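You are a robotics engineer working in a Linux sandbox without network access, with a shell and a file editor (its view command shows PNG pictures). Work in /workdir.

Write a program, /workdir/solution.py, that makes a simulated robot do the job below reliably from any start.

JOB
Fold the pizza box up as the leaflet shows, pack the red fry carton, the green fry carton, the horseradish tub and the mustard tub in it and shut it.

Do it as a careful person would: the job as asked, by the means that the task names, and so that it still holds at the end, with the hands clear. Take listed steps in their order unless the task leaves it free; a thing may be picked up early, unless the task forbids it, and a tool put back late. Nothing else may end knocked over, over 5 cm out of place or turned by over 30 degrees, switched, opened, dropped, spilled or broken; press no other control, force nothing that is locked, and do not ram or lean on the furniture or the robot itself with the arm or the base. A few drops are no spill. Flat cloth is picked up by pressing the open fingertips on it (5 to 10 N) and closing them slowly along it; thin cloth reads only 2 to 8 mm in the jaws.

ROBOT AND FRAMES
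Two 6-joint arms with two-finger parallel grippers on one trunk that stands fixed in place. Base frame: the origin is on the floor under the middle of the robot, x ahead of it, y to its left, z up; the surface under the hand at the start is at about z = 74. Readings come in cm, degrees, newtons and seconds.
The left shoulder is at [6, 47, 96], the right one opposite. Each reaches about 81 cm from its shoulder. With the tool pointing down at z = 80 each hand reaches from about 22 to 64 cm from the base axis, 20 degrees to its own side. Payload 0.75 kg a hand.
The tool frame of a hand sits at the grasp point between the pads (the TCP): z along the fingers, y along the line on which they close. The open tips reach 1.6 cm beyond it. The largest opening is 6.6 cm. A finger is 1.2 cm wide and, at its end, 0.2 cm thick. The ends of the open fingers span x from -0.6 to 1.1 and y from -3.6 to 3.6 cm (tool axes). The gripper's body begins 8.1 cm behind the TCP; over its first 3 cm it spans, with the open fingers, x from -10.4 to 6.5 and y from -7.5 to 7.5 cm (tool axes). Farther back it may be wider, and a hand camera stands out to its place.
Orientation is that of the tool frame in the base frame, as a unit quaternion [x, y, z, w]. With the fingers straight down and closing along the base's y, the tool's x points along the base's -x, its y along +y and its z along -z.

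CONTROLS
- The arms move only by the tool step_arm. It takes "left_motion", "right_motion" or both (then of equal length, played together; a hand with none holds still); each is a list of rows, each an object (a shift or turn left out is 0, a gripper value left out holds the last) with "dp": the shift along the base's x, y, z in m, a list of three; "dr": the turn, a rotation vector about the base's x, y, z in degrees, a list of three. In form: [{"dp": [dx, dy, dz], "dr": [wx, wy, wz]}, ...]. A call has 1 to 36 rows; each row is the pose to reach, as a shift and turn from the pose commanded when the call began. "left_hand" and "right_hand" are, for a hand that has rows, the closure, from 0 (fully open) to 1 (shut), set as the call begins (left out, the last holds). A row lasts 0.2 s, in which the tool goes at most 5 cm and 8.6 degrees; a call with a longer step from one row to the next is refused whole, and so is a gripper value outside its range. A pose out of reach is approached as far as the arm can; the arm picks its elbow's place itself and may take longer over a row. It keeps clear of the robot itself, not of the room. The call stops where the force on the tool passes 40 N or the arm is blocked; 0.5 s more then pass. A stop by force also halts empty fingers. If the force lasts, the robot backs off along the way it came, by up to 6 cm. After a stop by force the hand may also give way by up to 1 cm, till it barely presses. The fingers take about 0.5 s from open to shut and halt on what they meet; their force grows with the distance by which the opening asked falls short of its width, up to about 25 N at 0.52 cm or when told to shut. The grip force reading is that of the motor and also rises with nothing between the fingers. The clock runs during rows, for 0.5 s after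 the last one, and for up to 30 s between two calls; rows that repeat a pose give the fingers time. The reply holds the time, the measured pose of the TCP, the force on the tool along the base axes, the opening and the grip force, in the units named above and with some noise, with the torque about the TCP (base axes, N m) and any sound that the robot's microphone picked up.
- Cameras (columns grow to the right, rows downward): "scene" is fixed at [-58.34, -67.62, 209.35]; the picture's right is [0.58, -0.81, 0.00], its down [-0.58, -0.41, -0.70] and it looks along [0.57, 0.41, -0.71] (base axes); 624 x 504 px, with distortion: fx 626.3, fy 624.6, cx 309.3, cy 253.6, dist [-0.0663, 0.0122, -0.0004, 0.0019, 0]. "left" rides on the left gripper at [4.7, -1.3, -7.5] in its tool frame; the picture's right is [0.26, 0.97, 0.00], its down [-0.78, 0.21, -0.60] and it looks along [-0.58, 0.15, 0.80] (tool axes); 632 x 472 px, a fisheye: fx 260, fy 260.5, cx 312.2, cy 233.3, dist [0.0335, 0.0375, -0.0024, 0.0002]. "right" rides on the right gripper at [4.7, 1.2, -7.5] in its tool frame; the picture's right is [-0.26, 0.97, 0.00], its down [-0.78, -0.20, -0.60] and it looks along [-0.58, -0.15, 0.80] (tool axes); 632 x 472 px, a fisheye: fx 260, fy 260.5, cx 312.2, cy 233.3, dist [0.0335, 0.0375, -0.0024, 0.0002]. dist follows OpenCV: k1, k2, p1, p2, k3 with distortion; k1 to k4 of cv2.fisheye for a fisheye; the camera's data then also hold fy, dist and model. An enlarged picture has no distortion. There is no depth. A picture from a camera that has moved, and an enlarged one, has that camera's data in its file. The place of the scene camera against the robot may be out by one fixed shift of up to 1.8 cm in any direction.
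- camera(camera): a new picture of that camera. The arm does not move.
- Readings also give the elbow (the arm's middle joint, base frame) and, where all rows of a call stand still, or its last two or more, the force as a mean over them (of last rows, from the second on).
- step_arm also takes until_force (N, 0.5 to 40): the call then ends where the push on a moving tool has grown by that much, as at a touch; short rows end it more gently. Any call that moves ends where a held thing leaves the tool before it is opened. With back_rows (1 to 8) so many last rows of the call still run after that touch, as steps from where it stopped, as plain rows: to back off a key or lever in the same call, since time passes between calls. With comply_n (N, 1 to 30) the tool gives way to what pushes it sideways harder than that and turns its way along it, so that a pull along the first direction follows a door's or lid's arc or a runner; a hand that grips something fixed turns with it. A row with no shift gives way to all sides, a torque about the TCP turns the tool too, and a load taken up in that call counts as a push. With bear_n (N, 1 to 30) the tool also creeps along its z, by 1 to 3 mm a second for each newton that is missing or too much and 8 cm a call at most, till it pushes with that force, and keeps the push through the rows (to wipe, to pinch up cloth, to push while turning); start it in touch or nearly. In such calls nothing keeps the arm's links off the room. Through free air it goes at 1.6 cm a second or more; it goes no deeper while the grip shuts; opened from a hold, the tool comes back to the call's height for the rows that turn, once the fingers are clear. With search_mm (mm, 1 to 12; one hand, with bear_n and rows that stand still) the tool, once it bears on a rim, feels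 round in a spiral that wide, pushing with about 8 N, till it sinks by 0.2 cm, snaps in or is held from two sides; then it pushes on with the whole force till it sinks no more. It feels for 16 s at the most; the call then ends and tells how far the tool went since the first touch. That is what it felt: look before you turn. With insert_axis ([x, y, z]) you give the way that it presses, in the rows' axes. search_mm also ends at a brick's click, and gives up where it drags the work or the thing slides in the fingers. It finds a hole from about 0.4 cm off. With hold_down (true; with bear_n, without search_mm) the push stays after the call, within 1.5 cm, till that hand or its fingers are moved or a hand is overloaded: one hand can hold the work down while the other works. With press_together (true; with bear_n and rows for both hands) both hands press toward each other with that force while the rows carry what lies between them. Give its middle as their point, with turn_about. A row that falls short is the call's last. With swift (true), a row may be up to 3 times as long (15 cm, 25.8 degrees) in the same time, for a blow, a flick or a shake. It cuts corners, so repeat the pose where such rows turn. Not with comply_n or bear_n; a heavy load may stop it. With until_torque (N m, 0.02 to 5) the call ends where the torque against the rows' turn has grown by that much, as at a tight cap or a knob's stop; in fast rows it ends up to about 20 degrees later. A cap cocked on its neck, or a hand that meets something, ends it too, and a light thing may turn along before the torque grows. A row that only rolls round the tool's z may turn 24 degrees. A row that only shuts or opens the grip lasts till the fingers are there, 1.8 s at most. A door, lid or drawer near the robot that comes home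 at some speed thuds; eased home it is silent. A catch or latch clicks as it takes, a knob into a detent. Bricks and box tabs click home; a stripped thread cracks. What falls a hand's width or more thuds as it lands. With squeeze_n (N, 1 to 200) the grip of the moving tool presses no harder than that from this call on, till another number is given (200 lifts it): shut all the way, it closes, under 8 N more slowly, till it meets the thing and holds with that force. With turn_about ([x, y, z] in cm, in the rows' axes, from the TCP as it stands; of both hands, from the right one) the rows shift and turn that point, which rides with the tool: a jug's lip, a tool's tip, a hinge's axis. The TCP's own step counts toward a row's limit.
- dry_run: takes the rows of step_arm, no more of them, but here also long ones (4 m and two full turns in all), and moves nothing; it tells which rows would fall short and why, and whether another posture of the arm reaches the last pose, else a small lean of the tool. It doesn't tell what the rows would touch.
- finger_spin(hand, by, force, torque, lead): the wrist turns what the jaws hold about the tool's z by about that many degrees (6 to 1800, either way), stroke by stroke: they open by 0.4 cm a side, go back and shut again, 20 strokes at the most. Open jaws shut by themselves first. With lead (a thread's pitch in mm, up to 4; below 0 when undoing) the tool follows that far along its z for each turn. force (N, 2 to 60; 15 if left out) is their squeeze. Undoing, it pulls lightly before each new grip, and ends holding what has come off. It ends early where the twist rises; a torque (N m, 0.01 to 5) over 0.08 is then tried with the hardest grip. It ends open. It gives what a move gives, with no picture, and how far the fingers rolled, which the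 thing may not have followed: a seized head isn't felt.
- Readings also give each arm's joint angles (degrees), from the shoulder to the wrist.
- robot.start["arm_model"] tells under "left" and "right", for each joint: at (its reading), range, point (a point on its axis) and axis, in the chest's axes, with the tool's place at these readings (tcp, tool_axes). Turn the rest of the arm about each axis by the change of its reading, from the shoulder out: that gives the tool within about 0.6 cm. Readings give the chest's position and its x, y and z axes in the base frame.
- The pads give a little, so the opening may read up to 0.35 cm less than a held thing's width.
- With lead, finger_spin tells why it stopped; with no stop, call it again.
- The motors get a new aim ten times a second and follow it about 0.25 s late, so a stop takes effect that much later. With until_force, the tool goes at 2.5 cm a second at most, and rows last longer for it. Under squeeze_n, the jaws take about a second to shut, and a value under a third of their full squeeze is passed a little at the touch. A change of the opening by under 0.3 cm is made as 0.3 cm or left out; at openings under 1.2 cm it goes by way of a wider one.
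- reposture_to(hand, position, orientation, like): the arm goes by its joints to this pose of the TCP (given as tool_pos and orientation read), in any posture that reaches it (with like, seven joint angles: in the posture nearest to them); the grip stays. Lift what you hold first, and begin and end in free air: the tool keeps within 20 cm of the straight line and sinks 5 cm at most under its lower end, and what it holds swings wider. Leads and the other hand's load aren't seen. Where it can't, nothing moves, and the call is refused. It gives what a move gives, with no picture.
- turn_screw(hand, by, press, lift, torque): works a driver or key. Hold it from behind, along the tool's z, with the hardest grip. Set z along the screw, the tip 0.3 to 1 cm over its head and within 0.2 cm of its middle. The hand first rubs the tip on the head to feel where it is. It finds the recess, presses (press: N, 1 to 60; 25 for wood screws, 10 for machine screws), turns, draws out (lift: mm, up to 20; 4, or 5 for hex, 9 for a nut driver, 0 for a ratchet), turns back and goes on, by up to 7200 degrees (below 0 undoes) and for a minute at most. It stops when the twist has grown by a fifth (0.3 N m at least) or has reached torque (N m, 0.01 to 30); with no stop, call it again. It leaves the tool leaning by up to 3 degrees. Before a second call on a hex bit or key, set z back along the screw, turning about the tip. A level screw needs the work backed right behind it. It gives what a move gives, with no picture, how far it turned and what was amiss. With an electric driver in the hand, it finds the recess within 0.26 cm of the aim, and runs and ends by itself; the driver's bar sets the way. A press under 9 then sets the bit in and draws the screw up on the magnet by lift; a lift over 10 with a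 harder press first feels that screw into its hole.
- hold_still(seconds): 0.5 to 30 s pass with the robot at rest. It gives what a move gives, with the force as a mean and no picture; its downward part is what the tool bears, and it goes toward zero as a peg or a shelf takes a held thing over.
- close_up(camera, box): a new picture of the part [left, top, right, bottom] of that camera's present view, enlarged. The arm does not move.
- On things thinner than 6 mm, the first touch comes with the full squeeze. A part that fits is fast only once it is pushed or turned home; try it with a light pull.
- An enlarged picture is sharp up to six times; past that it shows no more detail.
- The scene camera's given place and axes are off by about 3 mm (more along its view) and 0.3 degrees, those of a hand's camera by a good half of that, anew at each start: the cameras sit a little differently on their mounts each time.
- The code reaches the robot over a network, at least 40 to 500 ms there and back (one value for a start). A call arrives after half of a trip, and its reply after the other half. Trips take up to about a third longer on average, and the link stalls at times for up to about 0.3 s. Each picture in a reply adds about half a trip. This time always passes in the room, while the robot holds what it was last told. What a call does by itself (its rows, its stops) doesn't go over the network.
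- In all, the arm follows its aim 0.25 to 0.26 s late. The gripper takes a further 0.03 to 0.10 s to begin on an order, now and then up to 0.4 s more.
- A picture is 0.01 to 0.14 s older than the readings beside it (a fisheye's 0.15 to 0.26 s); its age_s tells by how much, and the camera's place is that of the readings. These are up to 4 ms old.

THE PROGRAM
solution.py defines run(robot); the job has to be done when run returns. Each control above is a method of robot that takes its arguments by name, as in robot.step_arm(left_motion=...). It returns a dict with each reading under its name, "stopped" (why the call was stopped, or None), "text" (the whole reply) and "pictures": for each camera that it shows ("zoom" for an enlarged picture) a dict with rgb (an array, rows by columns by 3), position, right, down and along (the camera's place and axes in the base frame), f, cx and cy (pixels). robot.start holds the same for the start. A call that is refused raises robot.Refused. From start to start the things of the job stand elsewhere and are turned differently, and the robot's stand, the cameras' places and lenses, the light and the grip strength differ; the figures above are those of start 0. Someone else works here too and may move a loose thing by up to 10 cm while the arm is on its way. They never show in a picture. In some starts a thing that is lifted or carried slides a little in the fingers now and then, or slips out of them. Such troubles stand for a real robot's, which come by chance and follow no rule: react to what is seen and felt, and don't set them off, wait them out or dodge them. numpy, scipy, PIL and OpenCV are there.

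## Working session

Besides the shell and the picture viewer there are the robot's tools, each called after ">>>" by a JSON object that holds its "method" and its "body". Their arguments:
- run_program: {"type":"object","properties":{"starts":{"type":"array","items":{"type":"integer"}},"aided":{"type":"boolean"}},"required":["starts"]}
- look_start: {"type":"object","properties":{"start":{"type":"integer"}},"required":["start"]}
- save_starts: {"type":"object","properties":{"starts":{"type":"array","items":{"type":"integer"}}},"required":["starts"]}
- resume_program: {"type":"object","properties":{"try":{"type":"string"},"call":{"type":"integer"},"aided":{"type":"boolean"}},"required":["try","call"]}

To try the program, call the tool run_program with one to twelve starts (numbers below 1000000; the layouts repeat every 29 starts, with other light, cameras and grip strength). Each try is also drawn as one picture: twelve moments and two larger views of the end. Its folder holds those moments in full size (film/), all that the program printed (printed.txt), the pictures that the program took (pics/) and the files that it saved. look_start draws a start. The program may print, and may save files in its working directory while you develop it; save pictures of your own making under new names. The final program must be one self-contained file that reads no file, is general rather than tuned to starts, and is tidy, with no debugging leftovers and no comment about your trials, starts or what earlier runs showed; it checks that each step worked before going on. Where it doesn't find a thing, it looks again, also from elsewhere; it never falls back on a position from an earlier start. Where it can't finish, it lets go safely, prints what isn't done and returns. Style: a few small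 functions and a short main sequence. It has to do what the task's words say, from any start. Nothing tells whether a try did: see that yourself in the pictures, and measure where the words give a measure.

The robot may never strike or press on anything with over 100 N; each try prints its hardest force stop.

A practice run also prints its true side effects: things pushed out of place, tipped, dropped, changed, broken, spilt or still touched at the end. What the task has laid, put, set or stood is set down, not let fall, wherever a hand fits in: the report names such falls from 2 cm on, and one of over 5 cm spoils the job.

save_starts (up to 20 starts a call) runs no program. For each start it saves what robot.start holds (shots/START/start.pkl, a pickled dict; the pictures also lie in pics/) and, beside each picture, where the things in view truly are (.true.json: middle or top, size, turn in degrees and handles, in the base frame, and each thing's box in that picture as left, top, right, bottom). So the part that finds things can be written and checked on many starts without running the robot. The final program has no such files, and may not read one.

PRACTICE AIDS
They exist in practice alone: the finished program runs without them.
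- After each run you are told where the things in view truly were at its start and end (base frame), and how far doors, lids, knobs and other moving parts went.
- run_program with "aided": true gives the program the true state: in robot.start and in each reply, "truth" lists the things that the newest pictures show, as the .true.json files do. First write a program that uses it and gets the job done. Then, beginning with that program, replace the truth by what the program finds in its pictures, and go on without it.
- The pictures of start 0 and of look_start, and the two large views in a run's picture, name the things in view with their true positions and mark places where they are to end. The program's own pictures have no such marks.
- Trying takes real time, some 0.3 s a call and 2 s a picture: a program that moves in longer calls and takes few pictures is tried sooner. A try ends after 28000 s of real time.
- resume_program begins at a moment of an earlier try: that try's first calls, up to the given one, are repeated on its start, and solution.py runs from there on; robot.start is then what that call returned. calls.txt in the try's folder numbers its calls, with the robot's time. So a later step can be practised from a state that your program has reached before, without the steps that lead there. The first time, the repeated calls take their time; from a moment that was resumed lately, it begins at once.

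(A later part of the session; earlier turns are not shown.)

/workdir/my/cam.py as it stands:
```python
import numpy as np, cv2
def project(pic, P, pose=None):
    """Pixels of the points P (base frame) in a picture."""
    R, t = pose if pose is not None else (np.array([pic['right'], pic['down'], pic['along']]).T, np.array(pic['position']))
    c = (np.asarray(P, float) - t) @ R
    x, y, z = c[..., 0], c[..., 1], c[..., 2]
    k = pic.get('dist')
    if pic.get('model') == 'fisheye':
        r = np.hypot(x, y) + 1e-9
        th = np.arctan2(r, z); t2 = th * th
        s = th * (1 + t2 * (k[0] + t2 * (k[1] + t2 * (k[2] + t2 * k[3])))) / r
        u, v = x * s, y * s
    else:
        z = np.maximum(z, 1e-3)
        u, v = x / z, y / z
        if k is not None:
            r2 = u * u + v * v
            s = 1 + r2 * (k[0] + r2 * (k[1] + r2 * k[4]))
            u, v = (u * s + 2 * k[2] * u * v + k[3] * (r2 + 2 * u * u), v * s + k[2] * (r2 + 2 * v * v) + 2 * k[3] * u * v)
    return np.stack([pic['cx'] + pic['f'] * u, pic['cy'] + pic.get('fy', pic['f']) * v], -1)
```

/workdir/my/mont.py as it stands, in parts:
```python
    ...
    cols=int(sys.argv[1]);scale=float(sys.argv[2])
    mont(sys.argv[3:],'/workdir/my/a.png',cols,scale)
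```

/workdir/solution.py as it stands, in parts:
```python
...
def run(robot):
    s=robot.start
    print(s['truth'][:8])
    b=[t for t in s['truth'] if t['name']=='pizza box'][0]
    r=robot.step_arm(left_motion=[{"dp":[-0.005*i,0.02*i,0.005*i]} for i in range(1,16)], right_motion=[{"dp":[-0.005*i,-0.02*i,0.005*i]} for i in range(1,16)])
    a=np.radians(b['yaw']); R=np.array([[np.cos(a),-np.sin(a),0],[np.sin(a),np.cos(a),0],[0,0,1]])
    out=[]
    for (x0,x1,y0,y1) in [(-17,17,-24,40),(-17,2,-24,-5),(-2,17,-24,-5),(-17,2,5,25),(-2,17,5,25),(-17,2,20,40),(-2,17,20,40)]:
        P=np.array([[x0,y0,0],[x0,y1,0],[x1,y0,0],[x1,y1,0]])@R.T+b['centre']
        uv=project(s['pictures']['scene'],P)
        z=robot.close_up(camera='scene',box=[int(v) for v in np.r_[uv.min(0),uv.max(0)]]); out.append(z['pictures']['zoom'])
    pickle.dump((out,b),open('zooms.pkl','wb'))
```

```bash
cd /workdir; ls runs/006_start4 .; cat > my/rect.py <<'EOF'
import pickle, sys, numpy as np, cv2
sys.path.insert(0,'my')
from cam import *
import glob
out,b=pickle.load(open(glob.glob('runs/006_start4/**/zooms.pkl',recursive=True)[0] if glob.glob('runs/006_start4/**/zooms.pkl',recursive=True) else 'zooms.pkl','rb'))
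a=np.radians(b['yaw']); R=np.array([[np.cos(a),-np.sin(a),0],[np.sin(a),np.cos(a),0],[0,0,1]])
S=28
ys=np.arange(-23,40,1/S); xs=np.arange(16,-16,-1/S)
Y,X=np.meshgrid(ys,xs)
P=np.stack([X,Y,X*0+0.2],-1)@R.T+b['centre']
img=np.zeros(X.shape+(3,),np.uint8)
for z in out:
    uv=project(z,P).astype(np.float32)
    w=cv2.remap(z['rgb'],uv[...,0],uv[...,1],cv2.INTER_CUBIC)
    h,ww=z['rgb'].shape[:2]
    m=(uv[...,0]>1)&(uv[...,0]<ww-2)&(uv[...,1]>1)&(uv[...,1]<h-2)
    img[m]=w[m]
cv2.imwrite('my/rect_raw.png',img[...,::-1])
for y in range(-22,40,2):
    u=int((y+23)*S); cv2.line(img,(u,0),(u,12),(255,255,0)); cv2.putText(img,str(y),(u+2,22),0,0.4,(255,255,0))
for x in range(-14,16,2):
    v=int((16-x)*S); cv2.line(img,(0,v),(12,v),(255,255,0)); cv2.putText(img,str(x),(14,v+4),0,0.4,(255,255,0))
cv2.imwrite('my/a.png',img[...,::-1])
EOF
python3 my/rect.py
```

```text
.:
my
pics
runs
shots
solution.py
start0

runs/006_start4:
calls.txt
film
film.png
pics
printed.txt
solution.py
zooms.pkl
```

View /workdir/my/a.png

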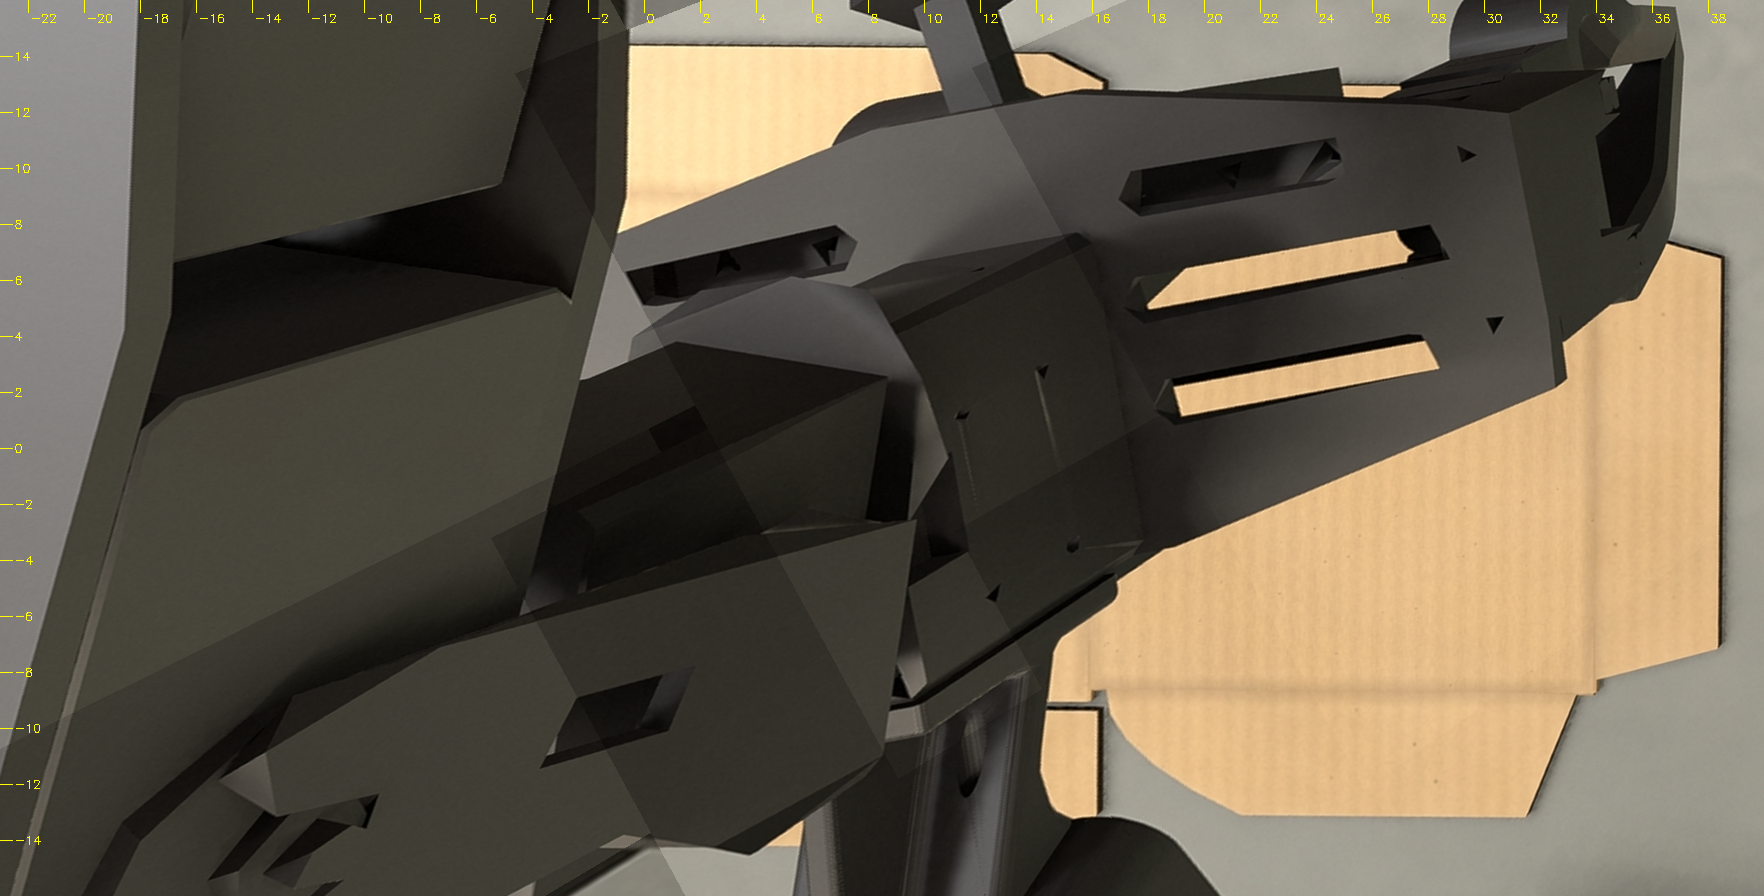

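```bash
cd /workdir; sed -i '/r=robot.step_arm/d; /print(s/d' solution.py; python3 -c "
from PIL import Image
ids=list(range(9,29))
W,H=400,320
m=Image.new('RGB',(W*5,H*4))
for j,i in enumerate(ids): m.paste(Image.open(f'shots/{i}/pics/000_scene.png').resize((W-4,H-4)),((j%5)*W,(j//5)*H))
m.save('my/a.png')
"
```

```text
(no output)
```

View /workdir/my/a.png

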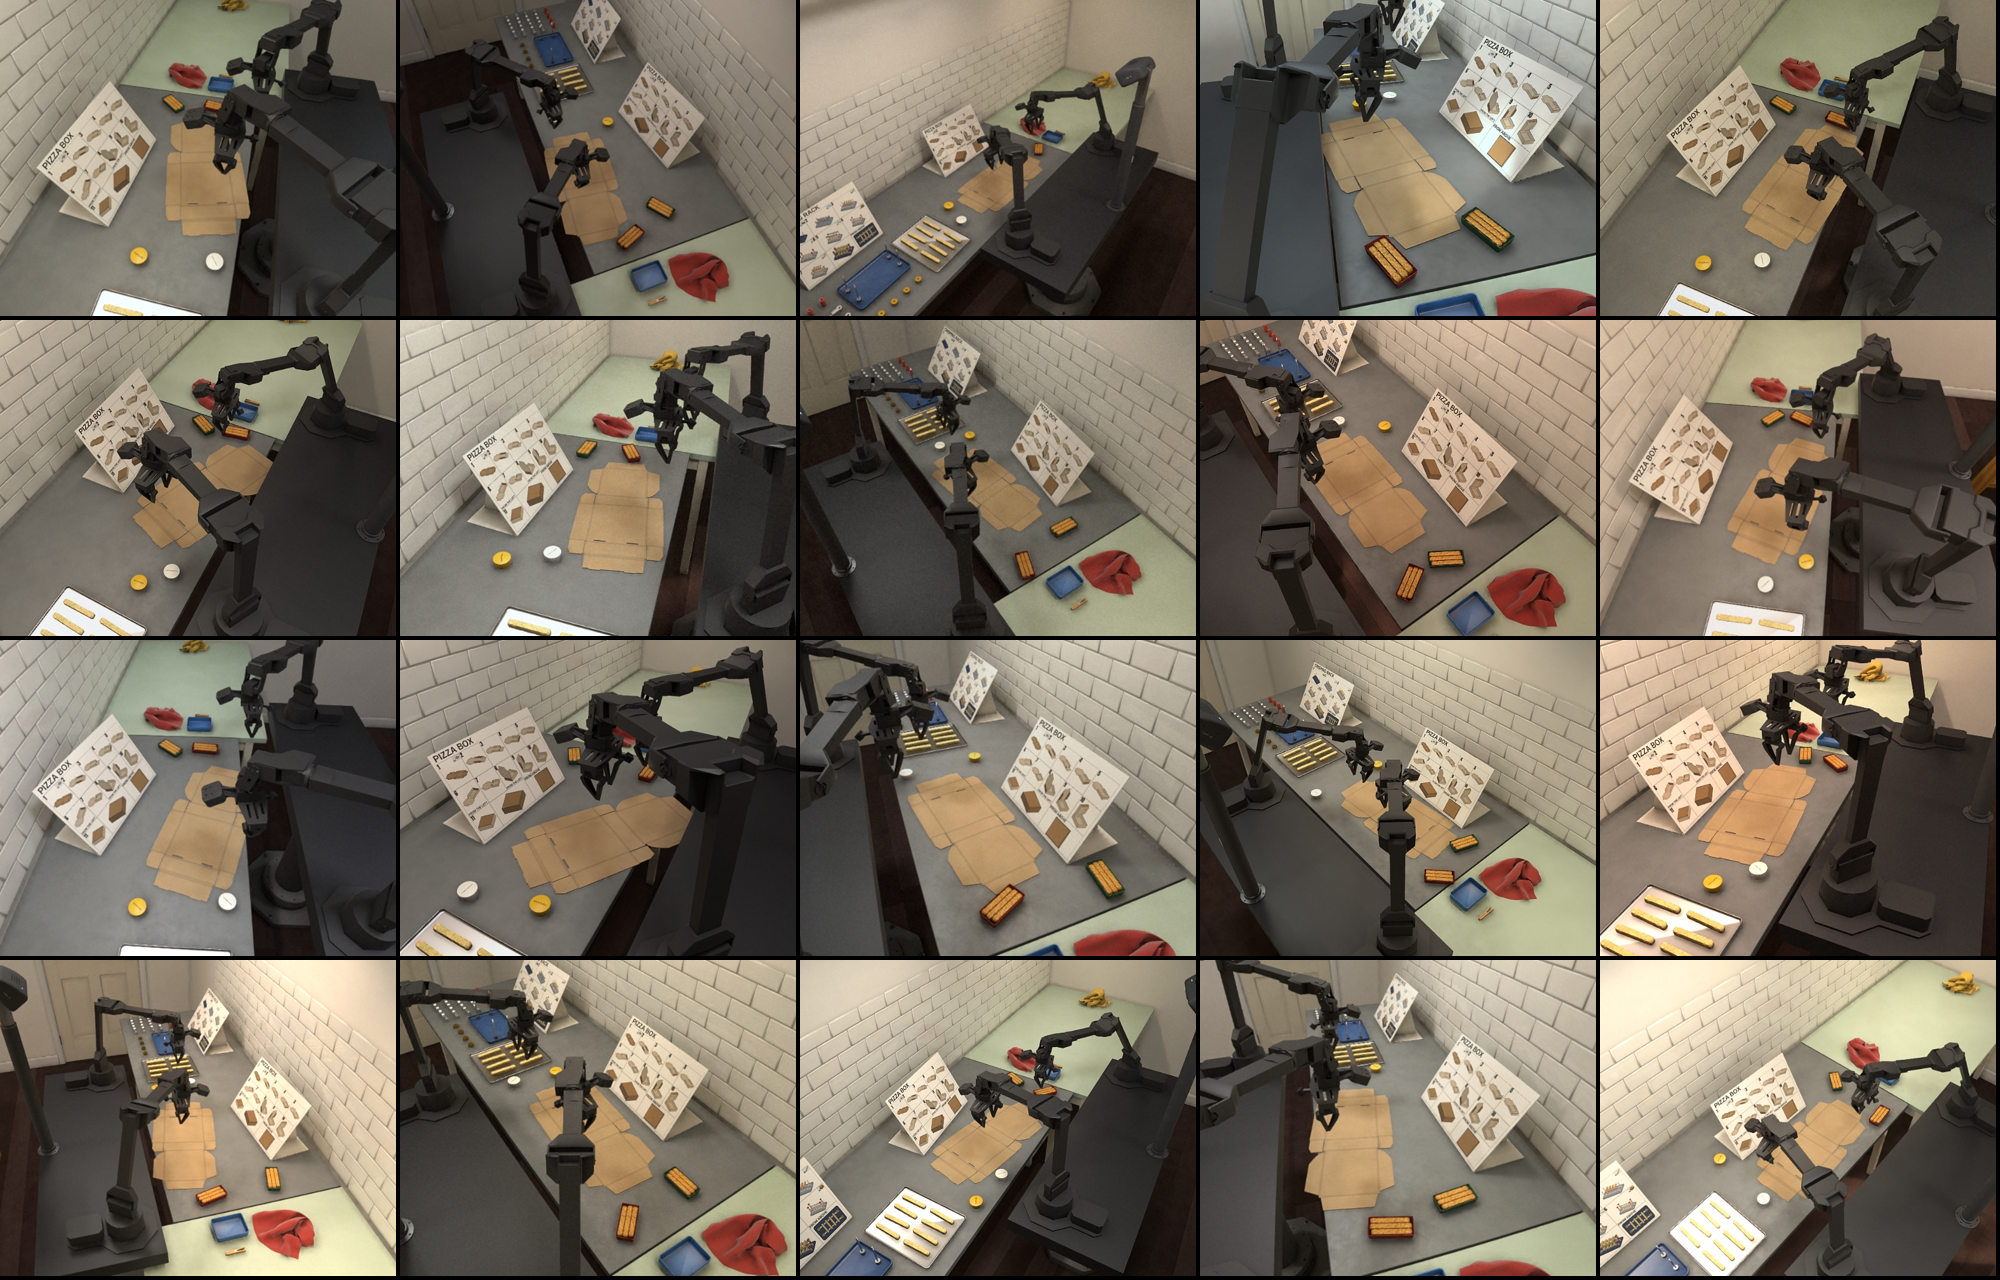

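>>> {"method": "run_program", "body": {"starts": [15], "aided": true}}

```text
start 15: the program ran to its end; ended at 1 s after 7 calls; force stops 0; side effects: none; picture: runs/007_start15/film.png
truly, at the start (base frame, cm): pizza box middle [45.3, 11.2, 74.1], turned -170.0 degrees; red fry carton middle [51.6, -33.0, 75.2], turned -152.0 degrees; pizza box inside top [45.3, 11.0, 74.3], turned -170.0 degrees; green fry carton middle [69.9, -30.8, 75.2], turned 176.0 degrees; horseradish tub middle [59.7, 31.9, 75.3], turned 66.0 degrees; mustard tub middle [72.6, 38.5, 75.3], turned -65.0 degrees; pizza box right back ear middle [35.8, -2.9, 74.1], turned to 0.0 degrees (shut 90.0, open 0.0); pizza box right front ear middle [31.6, 21.2, 74.1], turned to -0.0 degrees (shut 90.0, open 0.0); pizza box right side middle [33.7, 9.2, 74.1], turned to 0.0 degrees (shut 90.0, open 0.0); pizza box right lid wing middle [38.9, -14.8, 74.1], turned to 0.0 degrees (shut 90.0, open 0.0); pizza box front wall middle [43.2, 23.3, 74.1], turned to -0.0 degrees (shut 90.0, open 0.0); pizza box wall top middle [42.7, 26.3, 74.1], turned to -0.0 degrees (shut 90.0, open 0.0); pizza box inner wall middle [42.2, 29.2, 74.1], turned to -0.0 degrees (shut 90.0, open 0.0); pizza box back wall middle [47.4, -1.0, 74.1], turned to -0.0 degrees (shut 90.0, open 0.0); pizza box lid middle [49.4, -12.6, 74.1], turned to 0.0 degrees (shut 90.0, open 0.0); pizza box left front ear middle [54.8, 25.3, 74.1], turned to -0.0 degrees (shut 90.0, open 0.0)
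truly, at the end (base frame, cm): pizza box middle [45.3, 11.2, 74.1], turned -170.0 degrees; red fry carton middle [51.6, -33.0, 75.2], turned -152.0 degrees; pizza box inside top [45.3, 11.0, 74.3], turned -170.0 degrees; green fry carton middle [69.9, -30.8, 75.2], turned 176.0 degrees; horseradish tub middle [59.7, 31.9, 75.3], turned 66.0 degrees; mustard tub middle [72.6, 38.5, 75.3], turned -65.0 degrees; pizza box right back ear middle [35.8, -2.9, 74.1], turned to 0.0 degrees (shut 90.0, open 0.0); pizza box right front ear middle [31.6, 21.2, 74.1], turned to -0.0 degrees (shut 90.0, open 0.0); pizza box right side middle [33.7, 9.2, 74.1], turned to 0.0 degrees (shut 90.0, open 0.0); pizza box right lid wing middle [38.9, -14.8, 74.1], turned to 0.0 degrees (shut 90.0, open 0.0); pizza box front wall middle [43.2, 23.3, 74.1], turned to -0.0 degrees (shut 90.0, open 0.0); pizza box wall top middle [42.7, 26.3, 74.1], turned to -0.0 degrees (shut 90.0, open 0.0); pizza box inner wall middle [42.2, 29.2, 74.1], turned to -0.0 degrees (shut 90.0, open 0.0); pizza box back wall middle [47.4, -1.0, 74.1], turned to -0.0 degrees (shut 90.0, open 0.0); pizza box lid middle [49.4, -12.6, 74.1], turned to 0.0 degrees (shut 90.0, open 0.0); pizza box left front ear middle [54.8, 25.3, 74.1], turned to -0.0 degrees (shut 90.0, open 0.0)
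truly, parts that move: pizza box right back ear turns from 90 (shut) to 0 (open) degrees: 0 at the start, 0 to 0 on the way, 0 at the end; pizza box right front ear turns from 90 (shut) to 0 (open) degrees: -0 at the start, -0 to -0 on the way, -0 at the end; pizza box right side turns from 90 (shut) to 0 (open) degrees: 0 at the start, 0 to 0 on the way, 0 at the end; pizza box right lid wing turns from 90 (shut) to 0 (open) degrees: 0 at the start, 0 to 0 on the way, 0 at the end; pizza box front wall turns from 90 (shut) to 0 (open) degrees: -0 at the start, -0 to -0 on the way, -0 at the end; pizza box wall top turns from 90 (shut) to 0 (open) degrees: -0 at the start, -0 to -0 on the way, -0 at the end; pizza box inner wall turns from 90 (shut) to 0 (open) degrees: -0 at the start, -0 to -0 on the way, -0 at the end; pizza box back wall turns from 90 (shut) to 0 (open) degrees: -0 at the start, -0 to -0 on the way, -0 at the end
```

```bash
cd /workdir; sed -i 's/006_start4/007_start15/g' my/rect.py; python3 my/rect.py
```

```text
(no output)
```

View /workdir/my/a.png

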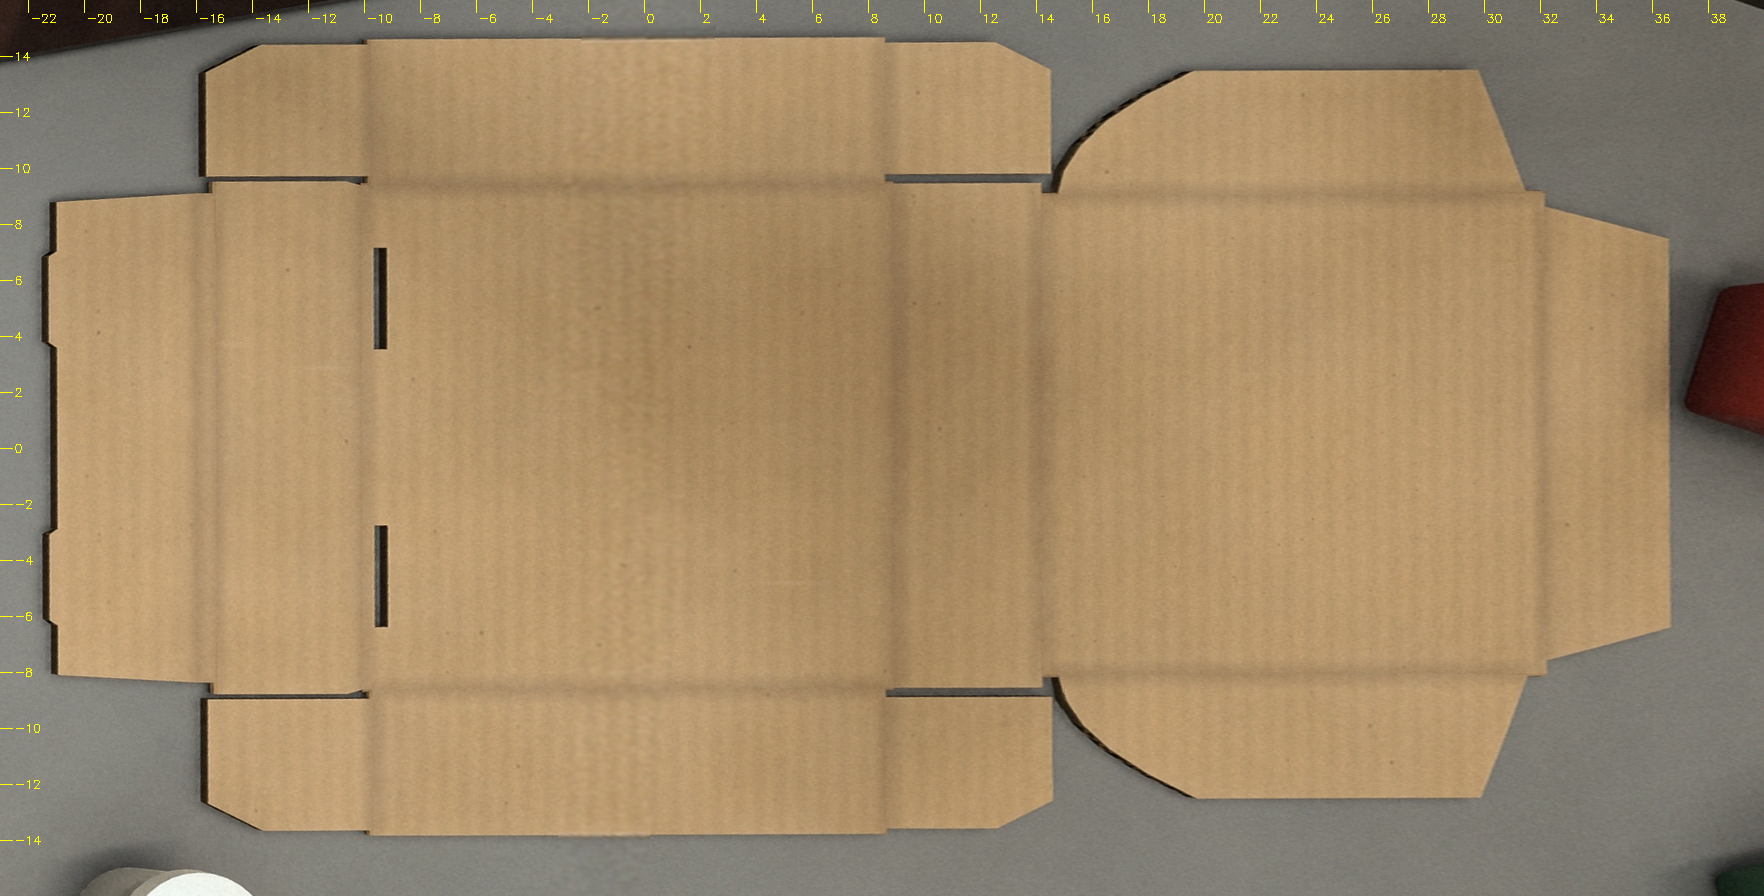

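```bash
cd /workdir; cat > my/flat.py <<'EOF'
import numpy as np, cv2
from scipy.spatial.transform import Rotation as Rot
from scipy.optimize import least_squares
from scipy.ndimage import map_coordinates
HALF = np.array([(0,-20.86),(3.25,-20.86),(3.45,-21.17),(6.5,-21.17),(6.7,-20.86),(8.55,-20.86),(8.9,-15.25),(9.25,-15.2),(9.25,-9.65),
  (9.5,-9.5),(9.5,-15.3),(13.3,-15.3),(14.28,-13.3),(14.28,-9.4),(14.48,-9.4),(14.48,9.4),(14.28,9.4),(14.28,13.3),(13.3,15.3),(9.5,15.3),(9.5,9.5),
  (9.15,9.5),(9.15,15.0),(8.8,15.0),(8.8,15.5),(9.9,16.2),(11.0,17.3),(12.1,18.7),(13.2,20.5),(13.2,30.85),(8.8,32.55),(8.8,33.3),(8.25,33.3),(7.05,37.7),(0,37.7)])
SLOT = np.array([(3.2,-9.2),(6.85,-9.2),(6.85,-8.75),(3.2,-8.75),(3.2,-9.2)])
def samples(step=0.7, half=HALF):
    P,N,I=[],[],[]
    for s in (1,-1):
        for k,(a,b) in enumerate(zip(half[:-1],half[1:])):
            L=np.linalg.norm(b-a)
            if L<0.9 or k in (7,9,19,21): continue
            n=max(1,int(L/step)); d=(b-a)/L
            for u in (np.arange(n)+.5)/n:
                P.append([*((a+(b-a)*u)*[s,1]),0.28]); N.append([d[1]*s,-d[0],0]); I.append((k,u,s))
    return np.array(P),np.array(N),np.array(I)
def tan_score(rgb):
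    f=cv2.GaussianBlur(rgb.astype(np.float32),(0,0),0.7)
    return f[...,0]-f[...,2]+0.25*f[...,1], f
def fit(pic, R, t, reach=(25,14,8,4,3), half=HALF, info=None):
    """R,t: camera pose in box frame"""
    P,N,I=samples(half=half)
    S,f=tan_score(pic['rgb']); H,W=S.shape
    lum=f.max(-1)
    for w in reach:
        uv=project(pic,P,(R,t)); n=project(pic,P+N*0.05,(R,t))-uv
        T=np.cross([0,0,1],N); tt=project(pic,P+T*0.05,(R,t))-uv; tt/=np.linalg.norm(tt,axis=1)[:,None]
        n=n-tt*(n*tt).sum(1)[:,None]; n/=np.linalg.norm(n,axis=1)[:,None]
        o=np.arange(-w-2,w+2.01,0.5)
        L=uv[:,None]+n[:,None]*o[None,:,None]
        s=map_coordinates(S,[L[...,1],L[...,0]],order=1,mode='nearest')
        lu=map_coordinates(lum,[L[...,1],L[...,0]],order=1,mode='nearest')
        g=s[:,:-4]-s[:,4:]
        ref=np.percentile(S,97)
        far=np.minimum(np.arange(g.shape[1])+12,len(o)-1)
        g=g*(lu[:,far]>0.22*np.percentile(lum,90)) if w>4 else g
        k=g.argmax(1); k=np.clip(k,1,g.shape[1]-2); ar=np.arange(len(k))
        a,b,c=g[ar,k-1],g[ar,k],g[ar,k+1]
        off=o[2:-2][k]+0.5*np.clip(0.5*(a-c)/np.minimum(a-2*b+c,-1e-6),-1,1)
        out=uv+n*(off[:,None]+6)
        ok=(b>0.2*ref)&(uv[:,0]>3)&(uv[:,0]<W-4)&(uv[:,1]>3)&(uv[:,1]<H-4)&(map_coordinates(lum,[out[:,1],out[:,0]],order=1)>0.22*np.percentile(lum,90))
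        tg=uv+n*off[:,None]
        def res(x): return ((project(pic,P[ok],(Rot.from_rotvec(x[:3]).as_matrix()@R,t+x[3:]))-tg[ok])*n[ok]).sum(1)
        if ok.sum()<10: return R,t,0,9
        x=least_squares(lambda x:np.r_[res(x),x[:3]*3,x[3:]*0.3],np.zeros(6),loss='cauchy',f_scale=max(0.4,w/6)).x
        r=res(x); R=Rot.from_rotvec(x[:3]).as_matrix()@R; t=t+x[3:]
    good=np.abs(r)<1
    if info is not None: info.update(I=I[ok][good],tg=tg[ok][good],n=n[ok][good],r=r[good])
    return R,t,int(good.sum()),float(np.sqrt(np.mean(r[good]**2)))
def Rz(deg): return Rot.from_euler('z',deg,degrees=True).as_matrix()
EOF
cat > my/t1.py <<'EOF'
import sys,pickle,json,glob
exec(open('my/cam.py').read()); exec(open('my/flat.py').read())
np.set_printoptions(precision=2,suppress=True)
data=[]
for i in list(range(0,32))+[37,58,66]:
    s=pickle.load(open(f'shots/{i}/start.pkl','rb'))
    t={}
    for c in ['scene','left','right']:
        for x in json.load(open(f'shots/{i}/pics/000_{c}.true.json'))['things']: t[x['name']]=x
    b=t['pizza box']; o=np.array(b['centre']);o[2]=74; Rb=Rz(b['yaw'])
    for c in ['left','right','scene']:
        p=s['pictures'][c]
        R0=np.array([p['right'],p['down'],p['along']]).T; t0=p['position']
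        info={}
        R,tt,n,rms=fit(p,Rb.T@R0,Rb.T@(t0-o),info=info)
        R1=Rb@R;t1=Rb@tt+o
        dR=R1@np.linalg.inv(R0)
        if c!='scene':
            tcp=np.array(s[c+'_tool_pos']); tcp1=dR@(tcp-t0)+t1
            if n>60: print(i,c,n,round(rms,2),'rot',Rot.from_matrix(dR).as_rotvec(degrees=True),'tcp',tcp1-tcp)
        if n>90: data.append(({k:v for k,v in p.items() if k!='rgb'},R,tt,info))
pickle.dump(data,open('my/fitdata.pkl','wb'))
EOF
python3 my/t1.py
```

```text
0 left 127 0.25 rot [-1.65 -0.02 -2.7 ] tcp [-0.06  0.12  0.05]
0 right 129 0.23 rot [-1.   -2.71  4.01] tcp [-0.03  0.46 -0.27]
1 left 171 0.22 rot [-0.68 -1.1  -2.  ] tcp [ 0.02 -0.31  0.26]
1 right 157 0.22 rot [-2.58 -4.82  3.21] tcp [ 0.27  0.37 -0.3 ]
2 left 133 0.28 rot [-2.55 -1.35 -1.15] tcp [-0.18 -0.41  0.37]
2 right 175 0.23 rot [ 2.37 -2.17 -3.42] tcp [-0.44  1.02 -0.28]
3 left 105 0.24 rot [-0.24 -0.05 -0.51] tcp [-0.04  0.25  0.12]
3 right 139 0.23 rot [-1.91 -2.04 -0.69] tcp [ 0.25 -0.2  -0.51]
4 left 169 0.25 rot [ 0.63  0.18 -5.04] tcp [0.26 0.22 0.09]
4 right 164 0.21 rot [ 1.61 -0.24 -5.53] tcp [-0.58  0.21  0.26]
5 left 71 0.3 rot [1.8  0.77 0.3 ] tcp [0.27 0.59 0.18]
5 right 151 0.21 rot [-2.67 -2.38  0.48] tcp [ 0.57 -0.05 -0.35]
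6 left 137 0.24 rot [2.74 0.3  0.93] tcp [ 0.33  0.13 -0.02]
6 right 146 0.21 rot [-1.7  -0.75  2.65] tcp [ 0.08 -0.28 -0.16]
7 left 118 0.22 rot [ 1.67 -0.46  1.71] tcp [ 0.47  0.33 -0.04]
7 right 113 0.2 rot [-2.2  -1.53  2.  ] tcp [ 0.15 -0.44  0.25]
8 left 179 0.23 rot [-1.84 -1.51  3.31] tcp [-0.1  -0.21 -0.35]
8 right 155 0.25 rot [-0.33  1.9   2.28] tcp [ 0.41 -0.51  0.33]
9 left 134 0.22 rot [ 0.99 -3.48 -2.8 ] tcp [ 0.42 -0.54  0.01]
9 right 154 0.2 rot [-2.87  1.77 -0.42] tcp [ 0.72 -1.36 -0.26]
10 left 111 0.28 rot [-1.95  1.3   4.49] tcp [-0.23 -0.3   0.46]
10 right 106 0.21 rot [ 1.8   2.44 -1.51] tcp [-0.11 -0.74  0.07]
11 left 136 0.25 rot [ 2.04  1.79 -3.93] tcp [0.31 0.55 0.06]
11 right 174 0.22 rot [-0.09  1.13 -0.24] tcp [-0.01 -0.22 -0.58]
12 left 99 0.23 rot [-0.14  0.83  1.94] tcp [ 0.87 -0.16  0.12]
12 right 132 0.25 rot [ 0.07  3.31 -1.25] tcp [ 0.17 -0.44  0.24]
13 left 137 0.23 rot [-2.43 -1.86 -2.73] tcp [-0.22 -0.64  0.15]
13 right 122 0.23 rot [ 3.51  4.12 -1.8 ] tcp [-0.91 -0.19  0.22]
14 left 84 0.24 rot [ 2.8  -0.56 -1.73] tcp [0.27 0.27 0.32]
14 right 121 0.26 rot [-2.59 -0.05  1.39] tcp [ 0.38 -0.46 -0.23]
15 left 167 0.21 rot [-1.35  3.49 -0.94] tcp [-0.04  0.28  0.82]
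15 right 179 0.19 rot [ 1.16  3.02 -2.96] tcp [-0.25 -0.77  0.15]
16 left 147 0.27 rot [-1.93 -0.46  1.37] tcp [-0.01 -0.17  0.14]
16 right 170 0.24 rot [-0.05 -1.63  2.8 ] tcp [ 0.3  -0.22  0.19]
17 left 173 0.22 rot [ 0.17 -0.81  1.72] tcp [-0.21 -0.09  0.29]
17 right 169 0.23 rot [ 2.13 -3.51  0.11] tcp [-0.22  0.68  0.2 ]
18 left 117 0.27 rot [ 4.23  2.21 -4.24] tcp [0.35 0.58 0.22]
18 right 160 0.23 rot [ 0.31 -1.75 -5.16] tcp [-0.21  0.39 -0.3 ]
19 left 126 0.26 rot [-0.44  0.83  5.38] tcp [0.06 0.05 0.12]
19 right 131 0.23 rot [ 2.41  1.26 -1.71] tcp [-0.38  0.06  0.04]
20 left 129 0.22 rot [-0.31 -1.07  2.05] tcp [-0.22 -0.51  0.32]
20 right 108 0.22 rot [1.26 0.34 4.64] tcp [-0.17  0.06 -0.05]
21 left 116 0.3 rot [-2.97  0.9   1.29] tcp [ 0.32  0.04 -0.12]
21 right 178 0.21 rot [-2.6  -2.46  0.09] tcp [ 0.24 -0.03 -0.17]
22 left 154 0.23 rot [-1.23  2.02 -0.3 ] tcp [-0.04  0.27  0.12]
22 right 164 0.21 rot [1.43 0.14 1.37] tcp [-0.22  0.79  0.28]
23 left 169 0.22 rot [ 0.23 -1.8  -1.79] tcp [-0.1  -0.72  0.37]
23 right 165 0.19 rot [-1.53 -2.2   0.75] tcp [ 0.35 -0.18 -0.28]
24 left 90 0.25 rot [-1.2  -0.46 -1.72] tcp [-0.13 -0.02  0.09]
24 right 101 0.21 rot [ 0.74  0.87 -2.21] tcp [ 0.27 -0.05 -0.13]
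25 left 111 0.27 rot [1.95 3.23 3.44] tcp [0.18 0.21 0.45]
25 right 146 0.21 rot [-2.76  0.25  0.01] tcp [ 0.44 -1.05 -0.22]
26 left 177 0.2 rot [-2.09  0.3  -2.31] tcp [ 0.01 -0.02  0.17]
26 right 162 0.24 rot [ 1.61 -0.3   3.47] tcp [-0.41  0.3  -0.12]
27 left 80 0.25 rot [ 4.54 -1.35 -1.05] tcp [0.31 0.44 0.02]
27 right 92 0.22 rot [-0.4   1.31  1.69] tcp [ 0.33 -0.34 -0.09]
28 left 106 0.27 rot [-3.48  2.53  5.81] tcp [-0.01  0.18  0.45]
28 right 164 0.19 rot [ 1.56 -0.39  2.16] tcp [-0.3   0.19 -0.07]
29 left 169 0.2 rot [-1.82  0.31 -2.97] tcp [-0.25 -0.38  0.38]
29 right 125 0.24 rot [-1.12 -2.75  4.31] tcp [ 0.2   0.56 -0.38]
30 left 168 0.22 rot [-0.61 -1.09 -1.95] tcp [ 0.14 -0.14  0.13]
30 right 173 0.22 rot [-2.34 -5.36  1.49] tcp [ 0.09  0.26 -0.28]
31 left 163 0.24 rot [-2.59 -1.2  -0.57] tcp [ 0.02 -0.1  -0.11]
31 right 169 0.19 rot [ 2.38 -2.32 -3.52] tcp [-0.77  0.96 -0.21]
37 left 182 0.2 rot [-2.09 -1.27  3.1 ] tcp [-0.06 -0.21 -0.31]
37 right 158 0.3 rot [0.09 1.57 2.01] tcp [ 0.63 -0.36  0.12]
58 left 125 0.25 rot [-1.93  0.07 -2.91] tcp [ 0.22 -0.03  0.19]
58 right 75 0.17 rot [-1.09 -2.81  3.76] tcp [-0.1   0.72 -0.32]
66 left 144 0.23 rot [-1.62 -1.27  3.13] tcp [-0.15 -0.33  0.03]
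66 right 152 0.25 rot [0.13 1.8  1.99] tcp [ 0.12 -0.16  0.62]
```

```bash
cd /workdir; cat > my/t2.py <<'EOF'
import sys,pickle,json,glob
exec(open('my/cam.py').read()); exec(open('my/flat.py').read())
np.set_printoptions(precision=2,suppress=True)
data=pickle.load(open('my/fitdata.pkl','rb'))
# add zooms
out,b=pickle.load(open('runs/007_start15/zooms.pkl','rb'))
o=np.array(b['centre']);o[2]=74; Rb=Rz(b['yaw'])
p=out[0]; R0=np.array([p['right'],p['down'],p['along']]).T; info={}
R,tt,n,rms=fit(p,Rb.T@R0,Rb.T@(p['position']-o),info=info); print(n,rms)
data=[d for d in data if d[0].get('model')=='fisheye']+[(p,R,tt,info)]*6
K=len(HALF)-1
D=np.diff(HALF,axis=0); Nn=np.stack([D[:,1],-D[:,0]],1)/np.linalg.norm(D,axis=1)[:,None]
def pts(I,e):
    k=I[:,0].astype(int);u=I[:,1:2];s=I[:,2]
    P=HALF[k]+D[k]*u+Nn[k]*(e[k,0:1]*(1-u)+e[k,1:2]*u)
    return np.c_[P[:,0]*s,P[:,1],np.full(len(k),.28)]
from scipy.sparse import lil_matrix
def res(x):
    e=x[:2*K].reshape(K,2); out=[]
    for j,(p,R,t,info) in enumerate(data):
        y=x[2*K+1+6*j:][:6]
        out.append(((project(p,pts(info['I'],e),(Rot.from_rotvec(y[:3]).as_matrix()@R,t+y[3:]))-info['tg'])*info['n']).sum(1)+x[2*K])
    return np.concatenate(out+[e.ravel()*0.3,e[4]*100,e[K-1]*100])
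x0=np.zeros(2*K+1+6*len(data)); m=len(res(x0)); S=lil_matrix((m,len(x0))); S[:,:2*K+1]=1; a=0
for j,d in enumerate(data):
    n=len(d[3]['I']); S[a:a+n,2*K+1+6*j:2*K+7+6*j]=1; a+=n
r=least_squares(res,x0,jac_sparsity=S,x_scale='jac',max_nfev=15)
e=r.x[:2*K].reshape(K,2); print('bias px',r.x[2*K], np.std(r.fun))
for k in range(K): print(k,HALF[k]+Nn[k]*e[k,0],HALF[k+1]+Nn[k]*e[k,1],e[k])
EOF
time python3 my/t2.py
```

```text
206 0.2505479378019316
bias px -0.1536036188136031 0.12144838962670312
0 [  0.   -20.85] [  3.25 -20.86] [-0.01  0.  ]
1 [  3.25 -20.86] [  3.45 -21.17] [0. 0.]
2 [  3.45 -21.14] [  6.5  -21.15] [-0.03 -0.02]
3 [  6.5  -21.17] [  6.7  -20.86] [0. 0.]
4 [  6.7  -20.86] [  8.55 -20.86] [ 0. -0.]
5 [  8.6  -20.86] [  8.92 -15.25] [0.05 0.02]
6 [  8.9  -15.25] [  9.25 -15.2 ] [0. 0.]
7 [  9.25 -15.2 ] [ 9.25 -9.65] [0. 0.]
8 [ 9.25 -9.65] [ 9.5 -9.5] [0. 0.]
9 [ 9.5 -9.5] [  9.5 -15.3] [0. 0.]
10 [  9.5  -15.42] [ 13.3  -15.42] [0.12 0.12]
11 [ 13.33 -15.31] [ 14.32 -13.32] [0.03 0.04]
12 [ 14.28 -13.3 ] [14.28 -9.4 ] [-0.  0.]
13 [14.28 -9.4 ] [14.48 -9.4 ] [0. 0.]
14 [14.47 -9.4 ] [14.46  9.4 ] [-0.01 -0.02]
15 [14.48  9.4 ] [14.28  9.4 ] [0. 0.]
16 [14.27  9.4 ] [14.28 13.3 ] [-0.01 -0.  ]
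17 [14.26 13.29] [13.26 15.28] [-0.02 -0.05]
18 [13.3  15.27] [ 9.5  15.25] [-0.03 -0.05]
19 [ 9.5 15.3] [9.5 9.5] [0. 0.]
20 [9.5 9.5] [9.15 9.5 ] [0. 0.]
21 [9.15 9.5 ] [ 9.15 15.  ] [0. 0.]
22 [ 9.15 15.  ] [ 8.8 15. ] [0. 0.]
23 [ 8.8 15. ] [ 8.8 15.5] [0. 0.]
24 [ 8.89 15.36] [ 9.99 16.06] [0.17 0.17]
25 [10.1 16. ] [11.24 17.06] [0.28 0.33]
26 [11.25 17.1 ] [12.26 18.57] [0.32 0.2 ]
27 [12.27 18.59] [13.23 20.48] [0.2  0.04]
28 [13.22 20.5 ] [13.22 30.85] [0.02 0.02]
29 [13.19 30.81] [ 8.8  32.55] [-0.04  0.  ]
30 [ 8.8  32.55] [ 8.8 33.3] [0. 0.]
31 [ 8.8 33.3] [ 8.25 33.3 ] [0. 0.]
32 [ 8.24 33.3 ] [ 7.06 37.7 ] [-0.01  0.01]
33 [ 7.05 37.7 ] [ 0.  37.7] [-0.  0.]
real	0m14.906s
user	0m17.449s
sys	0m1.059s
```

```bash
cd /workdir; python3 - <<'EOF'
import re
s=open('my/flat.py').read()
a=s.index('HALF ='); b=s.index('SLOT =')
s=s[:a]+'''HALF = np.array([(0,-20.79),(3.25,-20.79),(3.45,-21.08),(6.5,-21.08),(6.7,-20.79),(8.6,-20.79),(8.92,-15.2),(9.25,-15.15),(9.25,-9.65),
  (9.5,-9.5),(9.5,-15.35),(13.3,-15.35),(14.28,-13.3),(14.28,-9.4),(14.47,-9.4),(14.47,9.4),(14.28,9.4),(14.28,13.3),(13.3,15.35),(9.5,15.35),(9.5,9.5),
  (9.15,9.5),(9.15,15.05),(8.8,15.05),(8.87,15.42),(10.05,16.1),(11.25,17.15),(12.27,18.65),(13.22,20.55),(13.22,30.88),(8.8,32.62),(8.8,33.37),(8.24,33.37),(7.06,37.77),(0,37.77)])
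'''+s[b:]
open('my/flat.py','w').write(s)
EOF
cat > my/arm0.py <<'EOF'
import pickle
from scipy.spatial.transform import Slerp
np.set_printoptions(precision=2,suppress=True,linewidth=200)
DOWN=np.array([[-1,0,0],[0,1,0],[0,0,-1.]])
def rv(*v): return Rot.from_rotvec(np.array(v,float),degrees=True).as_matrix()
class Rig:
    def __init__(s,robot):
        s.robot=robot; s.last=robot.start; s.truth={}
        s.cmd={h:s.read(h) for h in ('left','right')}
        s.note(robot.start)
    def note(s,r):
        for t in r.get('truth',[]): s.truth[t['name'].replace('pizza box ','')]=t
        if 'left_tool_pos' in r: s.last=r
        return r
    def read(s,h): return np.array(s.last[h+'_tool_pos']),Rot.from_quat(s.last[h+'_orientation']).as_matrix()
    def rows(s,h,way,v,w):
        p0,R0=s.cmd[h]; out=[]
        for p,R in way:
            a=Rot.from_matrix(R@R0.T).as_rotvec(degrees=True)
            n=max(1,int(np.ceil(max(np.linalg.norm(p-p0)/v,np.linalg.norm(a)/w))))
            out+=[(p0+(p-p0)*k/n,rv(*a*k/n)@R0) for k in range(1,n+1)]
            p0,R0=np.array(p,float),R
        return out
    def move(s,v=3.0,w=7.0,grip={},rest=0,left=None,right=None,**kw):
        ways={h:s.rows(h,x,v,w) for h,x in (('left',left),('right',right)) if x is not None}
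        n=max(len(x) for x in ways.values())+rest
        for x in ways.values(): x+=[x[-1]]*(n-len(x))
        for a in range(0,n,36):
            args=dict(kw)
            for h,x in ways.items():
                p0,R0=s.cmd[h]
                args[h+'_motion']=[{'dp':((p-p0)/100).tolist(),'dr':Rot.from_matrix(R@R0.T).as_rotvec(degrees=True).tolist()} for p,R in x[a:a+36]]
                s.cmd[h]=x[a:a+36][-1]
                if h in grip: args[h+'_hand']=grip[h]
            r=s.note(s.robot.step_arm(**args))
            if r['stopped']:
                print('STOP',r['stopped'])
                for h in ways: s.cmd[h]=s.read(h)
                break
        return r
    def box(s):
        b=s.truth['pizza box']; o=np.array(b['centre']); o[2]=74
        return o,Rz(b['yaw'])
    def look(s,h):
        r=s.note(s.robot.camera(camera=h)); return r['pictures'][h]
    def calib(s,h):
        p=s.look(h); o,Rb=s.box()
        R0=np.array([p['right'],p['down'],p['along']]).T; t0=np.array(p['position'])
        R,tt,n,rms=fit(p,Rb.T@R0,Rb.T@(t0-o),reach=(35,25,14,8,4,3))
        dR=Rb@R@np.linalg.inv(R0); tcp=s.read(h)[0]
        return dR,dR@(tcp-t0)+Rb@tt+o-tcp,n,rms
    def angles(s): return {k:t['now'] for k,t in s.truth.items() if 'now' in t and abs(t['now'])>0.5}
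EOF
cat > my/e1.py <<'EOF'
def run(robot):
    g=Rig(robot); log=[]
    def rep(h,tag):
        p,R=g.read(h); pc,Rc=g.cmd[h]
        dR,dp,n,rms=g.calib(h)
        print(tag,h,'lag',p-pc,Rot.from_matrix(R@Rc.T).as_rotvec(degrees=True),'F',g.last[h+'_wrist_force'],'| err',dp,Rot.from_matrix(dR).as_rotvec(degrees=True),n,round(rms,2))
        log.append((h,g.last[h+'_joint angles'],p,R,dR,dp,n,rms,pc,Rc))
    o,Rb=g.box()
    rep('left','s');rep('right','s')
    L=[((42,15,88),(0,0,0)),((42,15,82),(0,0,0)),((42,15,88),(0,0,0)),((42,10,88),(0,0,0)),((42,15,88),(0,0,0)),((42,15,88),(0,0,40)),((42,15,88),(0,0,0)),((42,15,88),(0,0,-60)),((42,15,88),(0,0,0)),((50,25,86),(0,0,0)),((35,25,86),(0,0,0)),((45,10,84),(-30,0,0)),((45,10,84),(0,-30,0)),((50,15,84),(0,25,0)),((42,20,86),(0,0,-120)),((38,40,100),(0,0,0))]
    g.move(right=[(np.array([35,-30,100.]),DOWN)])
    for p,r in L:
        g.move(left=[(np.array(p,float),rv(*r)@DOWN)],rest=2); rep('left',(p,r))
    for p,r in [((42,-10,88),(0,0,0)),((42,-10,82),(0,0,0)),((42,-10,88),(0,0,0)),((42,-10,88),(0,0,60)),((42,-10,88),(0,0,-40)),((42,5,84),(30,0,0)),((42,12,82),(45,0,0)),((50,-15,84),(0,-30,0)),((35,-20,86),(0,0,0)),((35,-5,86),(0,0,120))]:
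        g.move(right=[(np.array(p,float),rv(*r)@DOWN)],rest=2); rep('right',(p,r))
    pickle.dump((log,robot.start['arm_model']),open('log.pkl','wb'))
EOF
cat > mk.sh <<'EOF'
#!/bin/bash
cd /workdir; cat my/cam.py my/flat.py my/arm0.py "$@" > solution.py
EOF
chmod +x mk.sh; ./mk.sh my/e1.py
```

```text
(no output)
```

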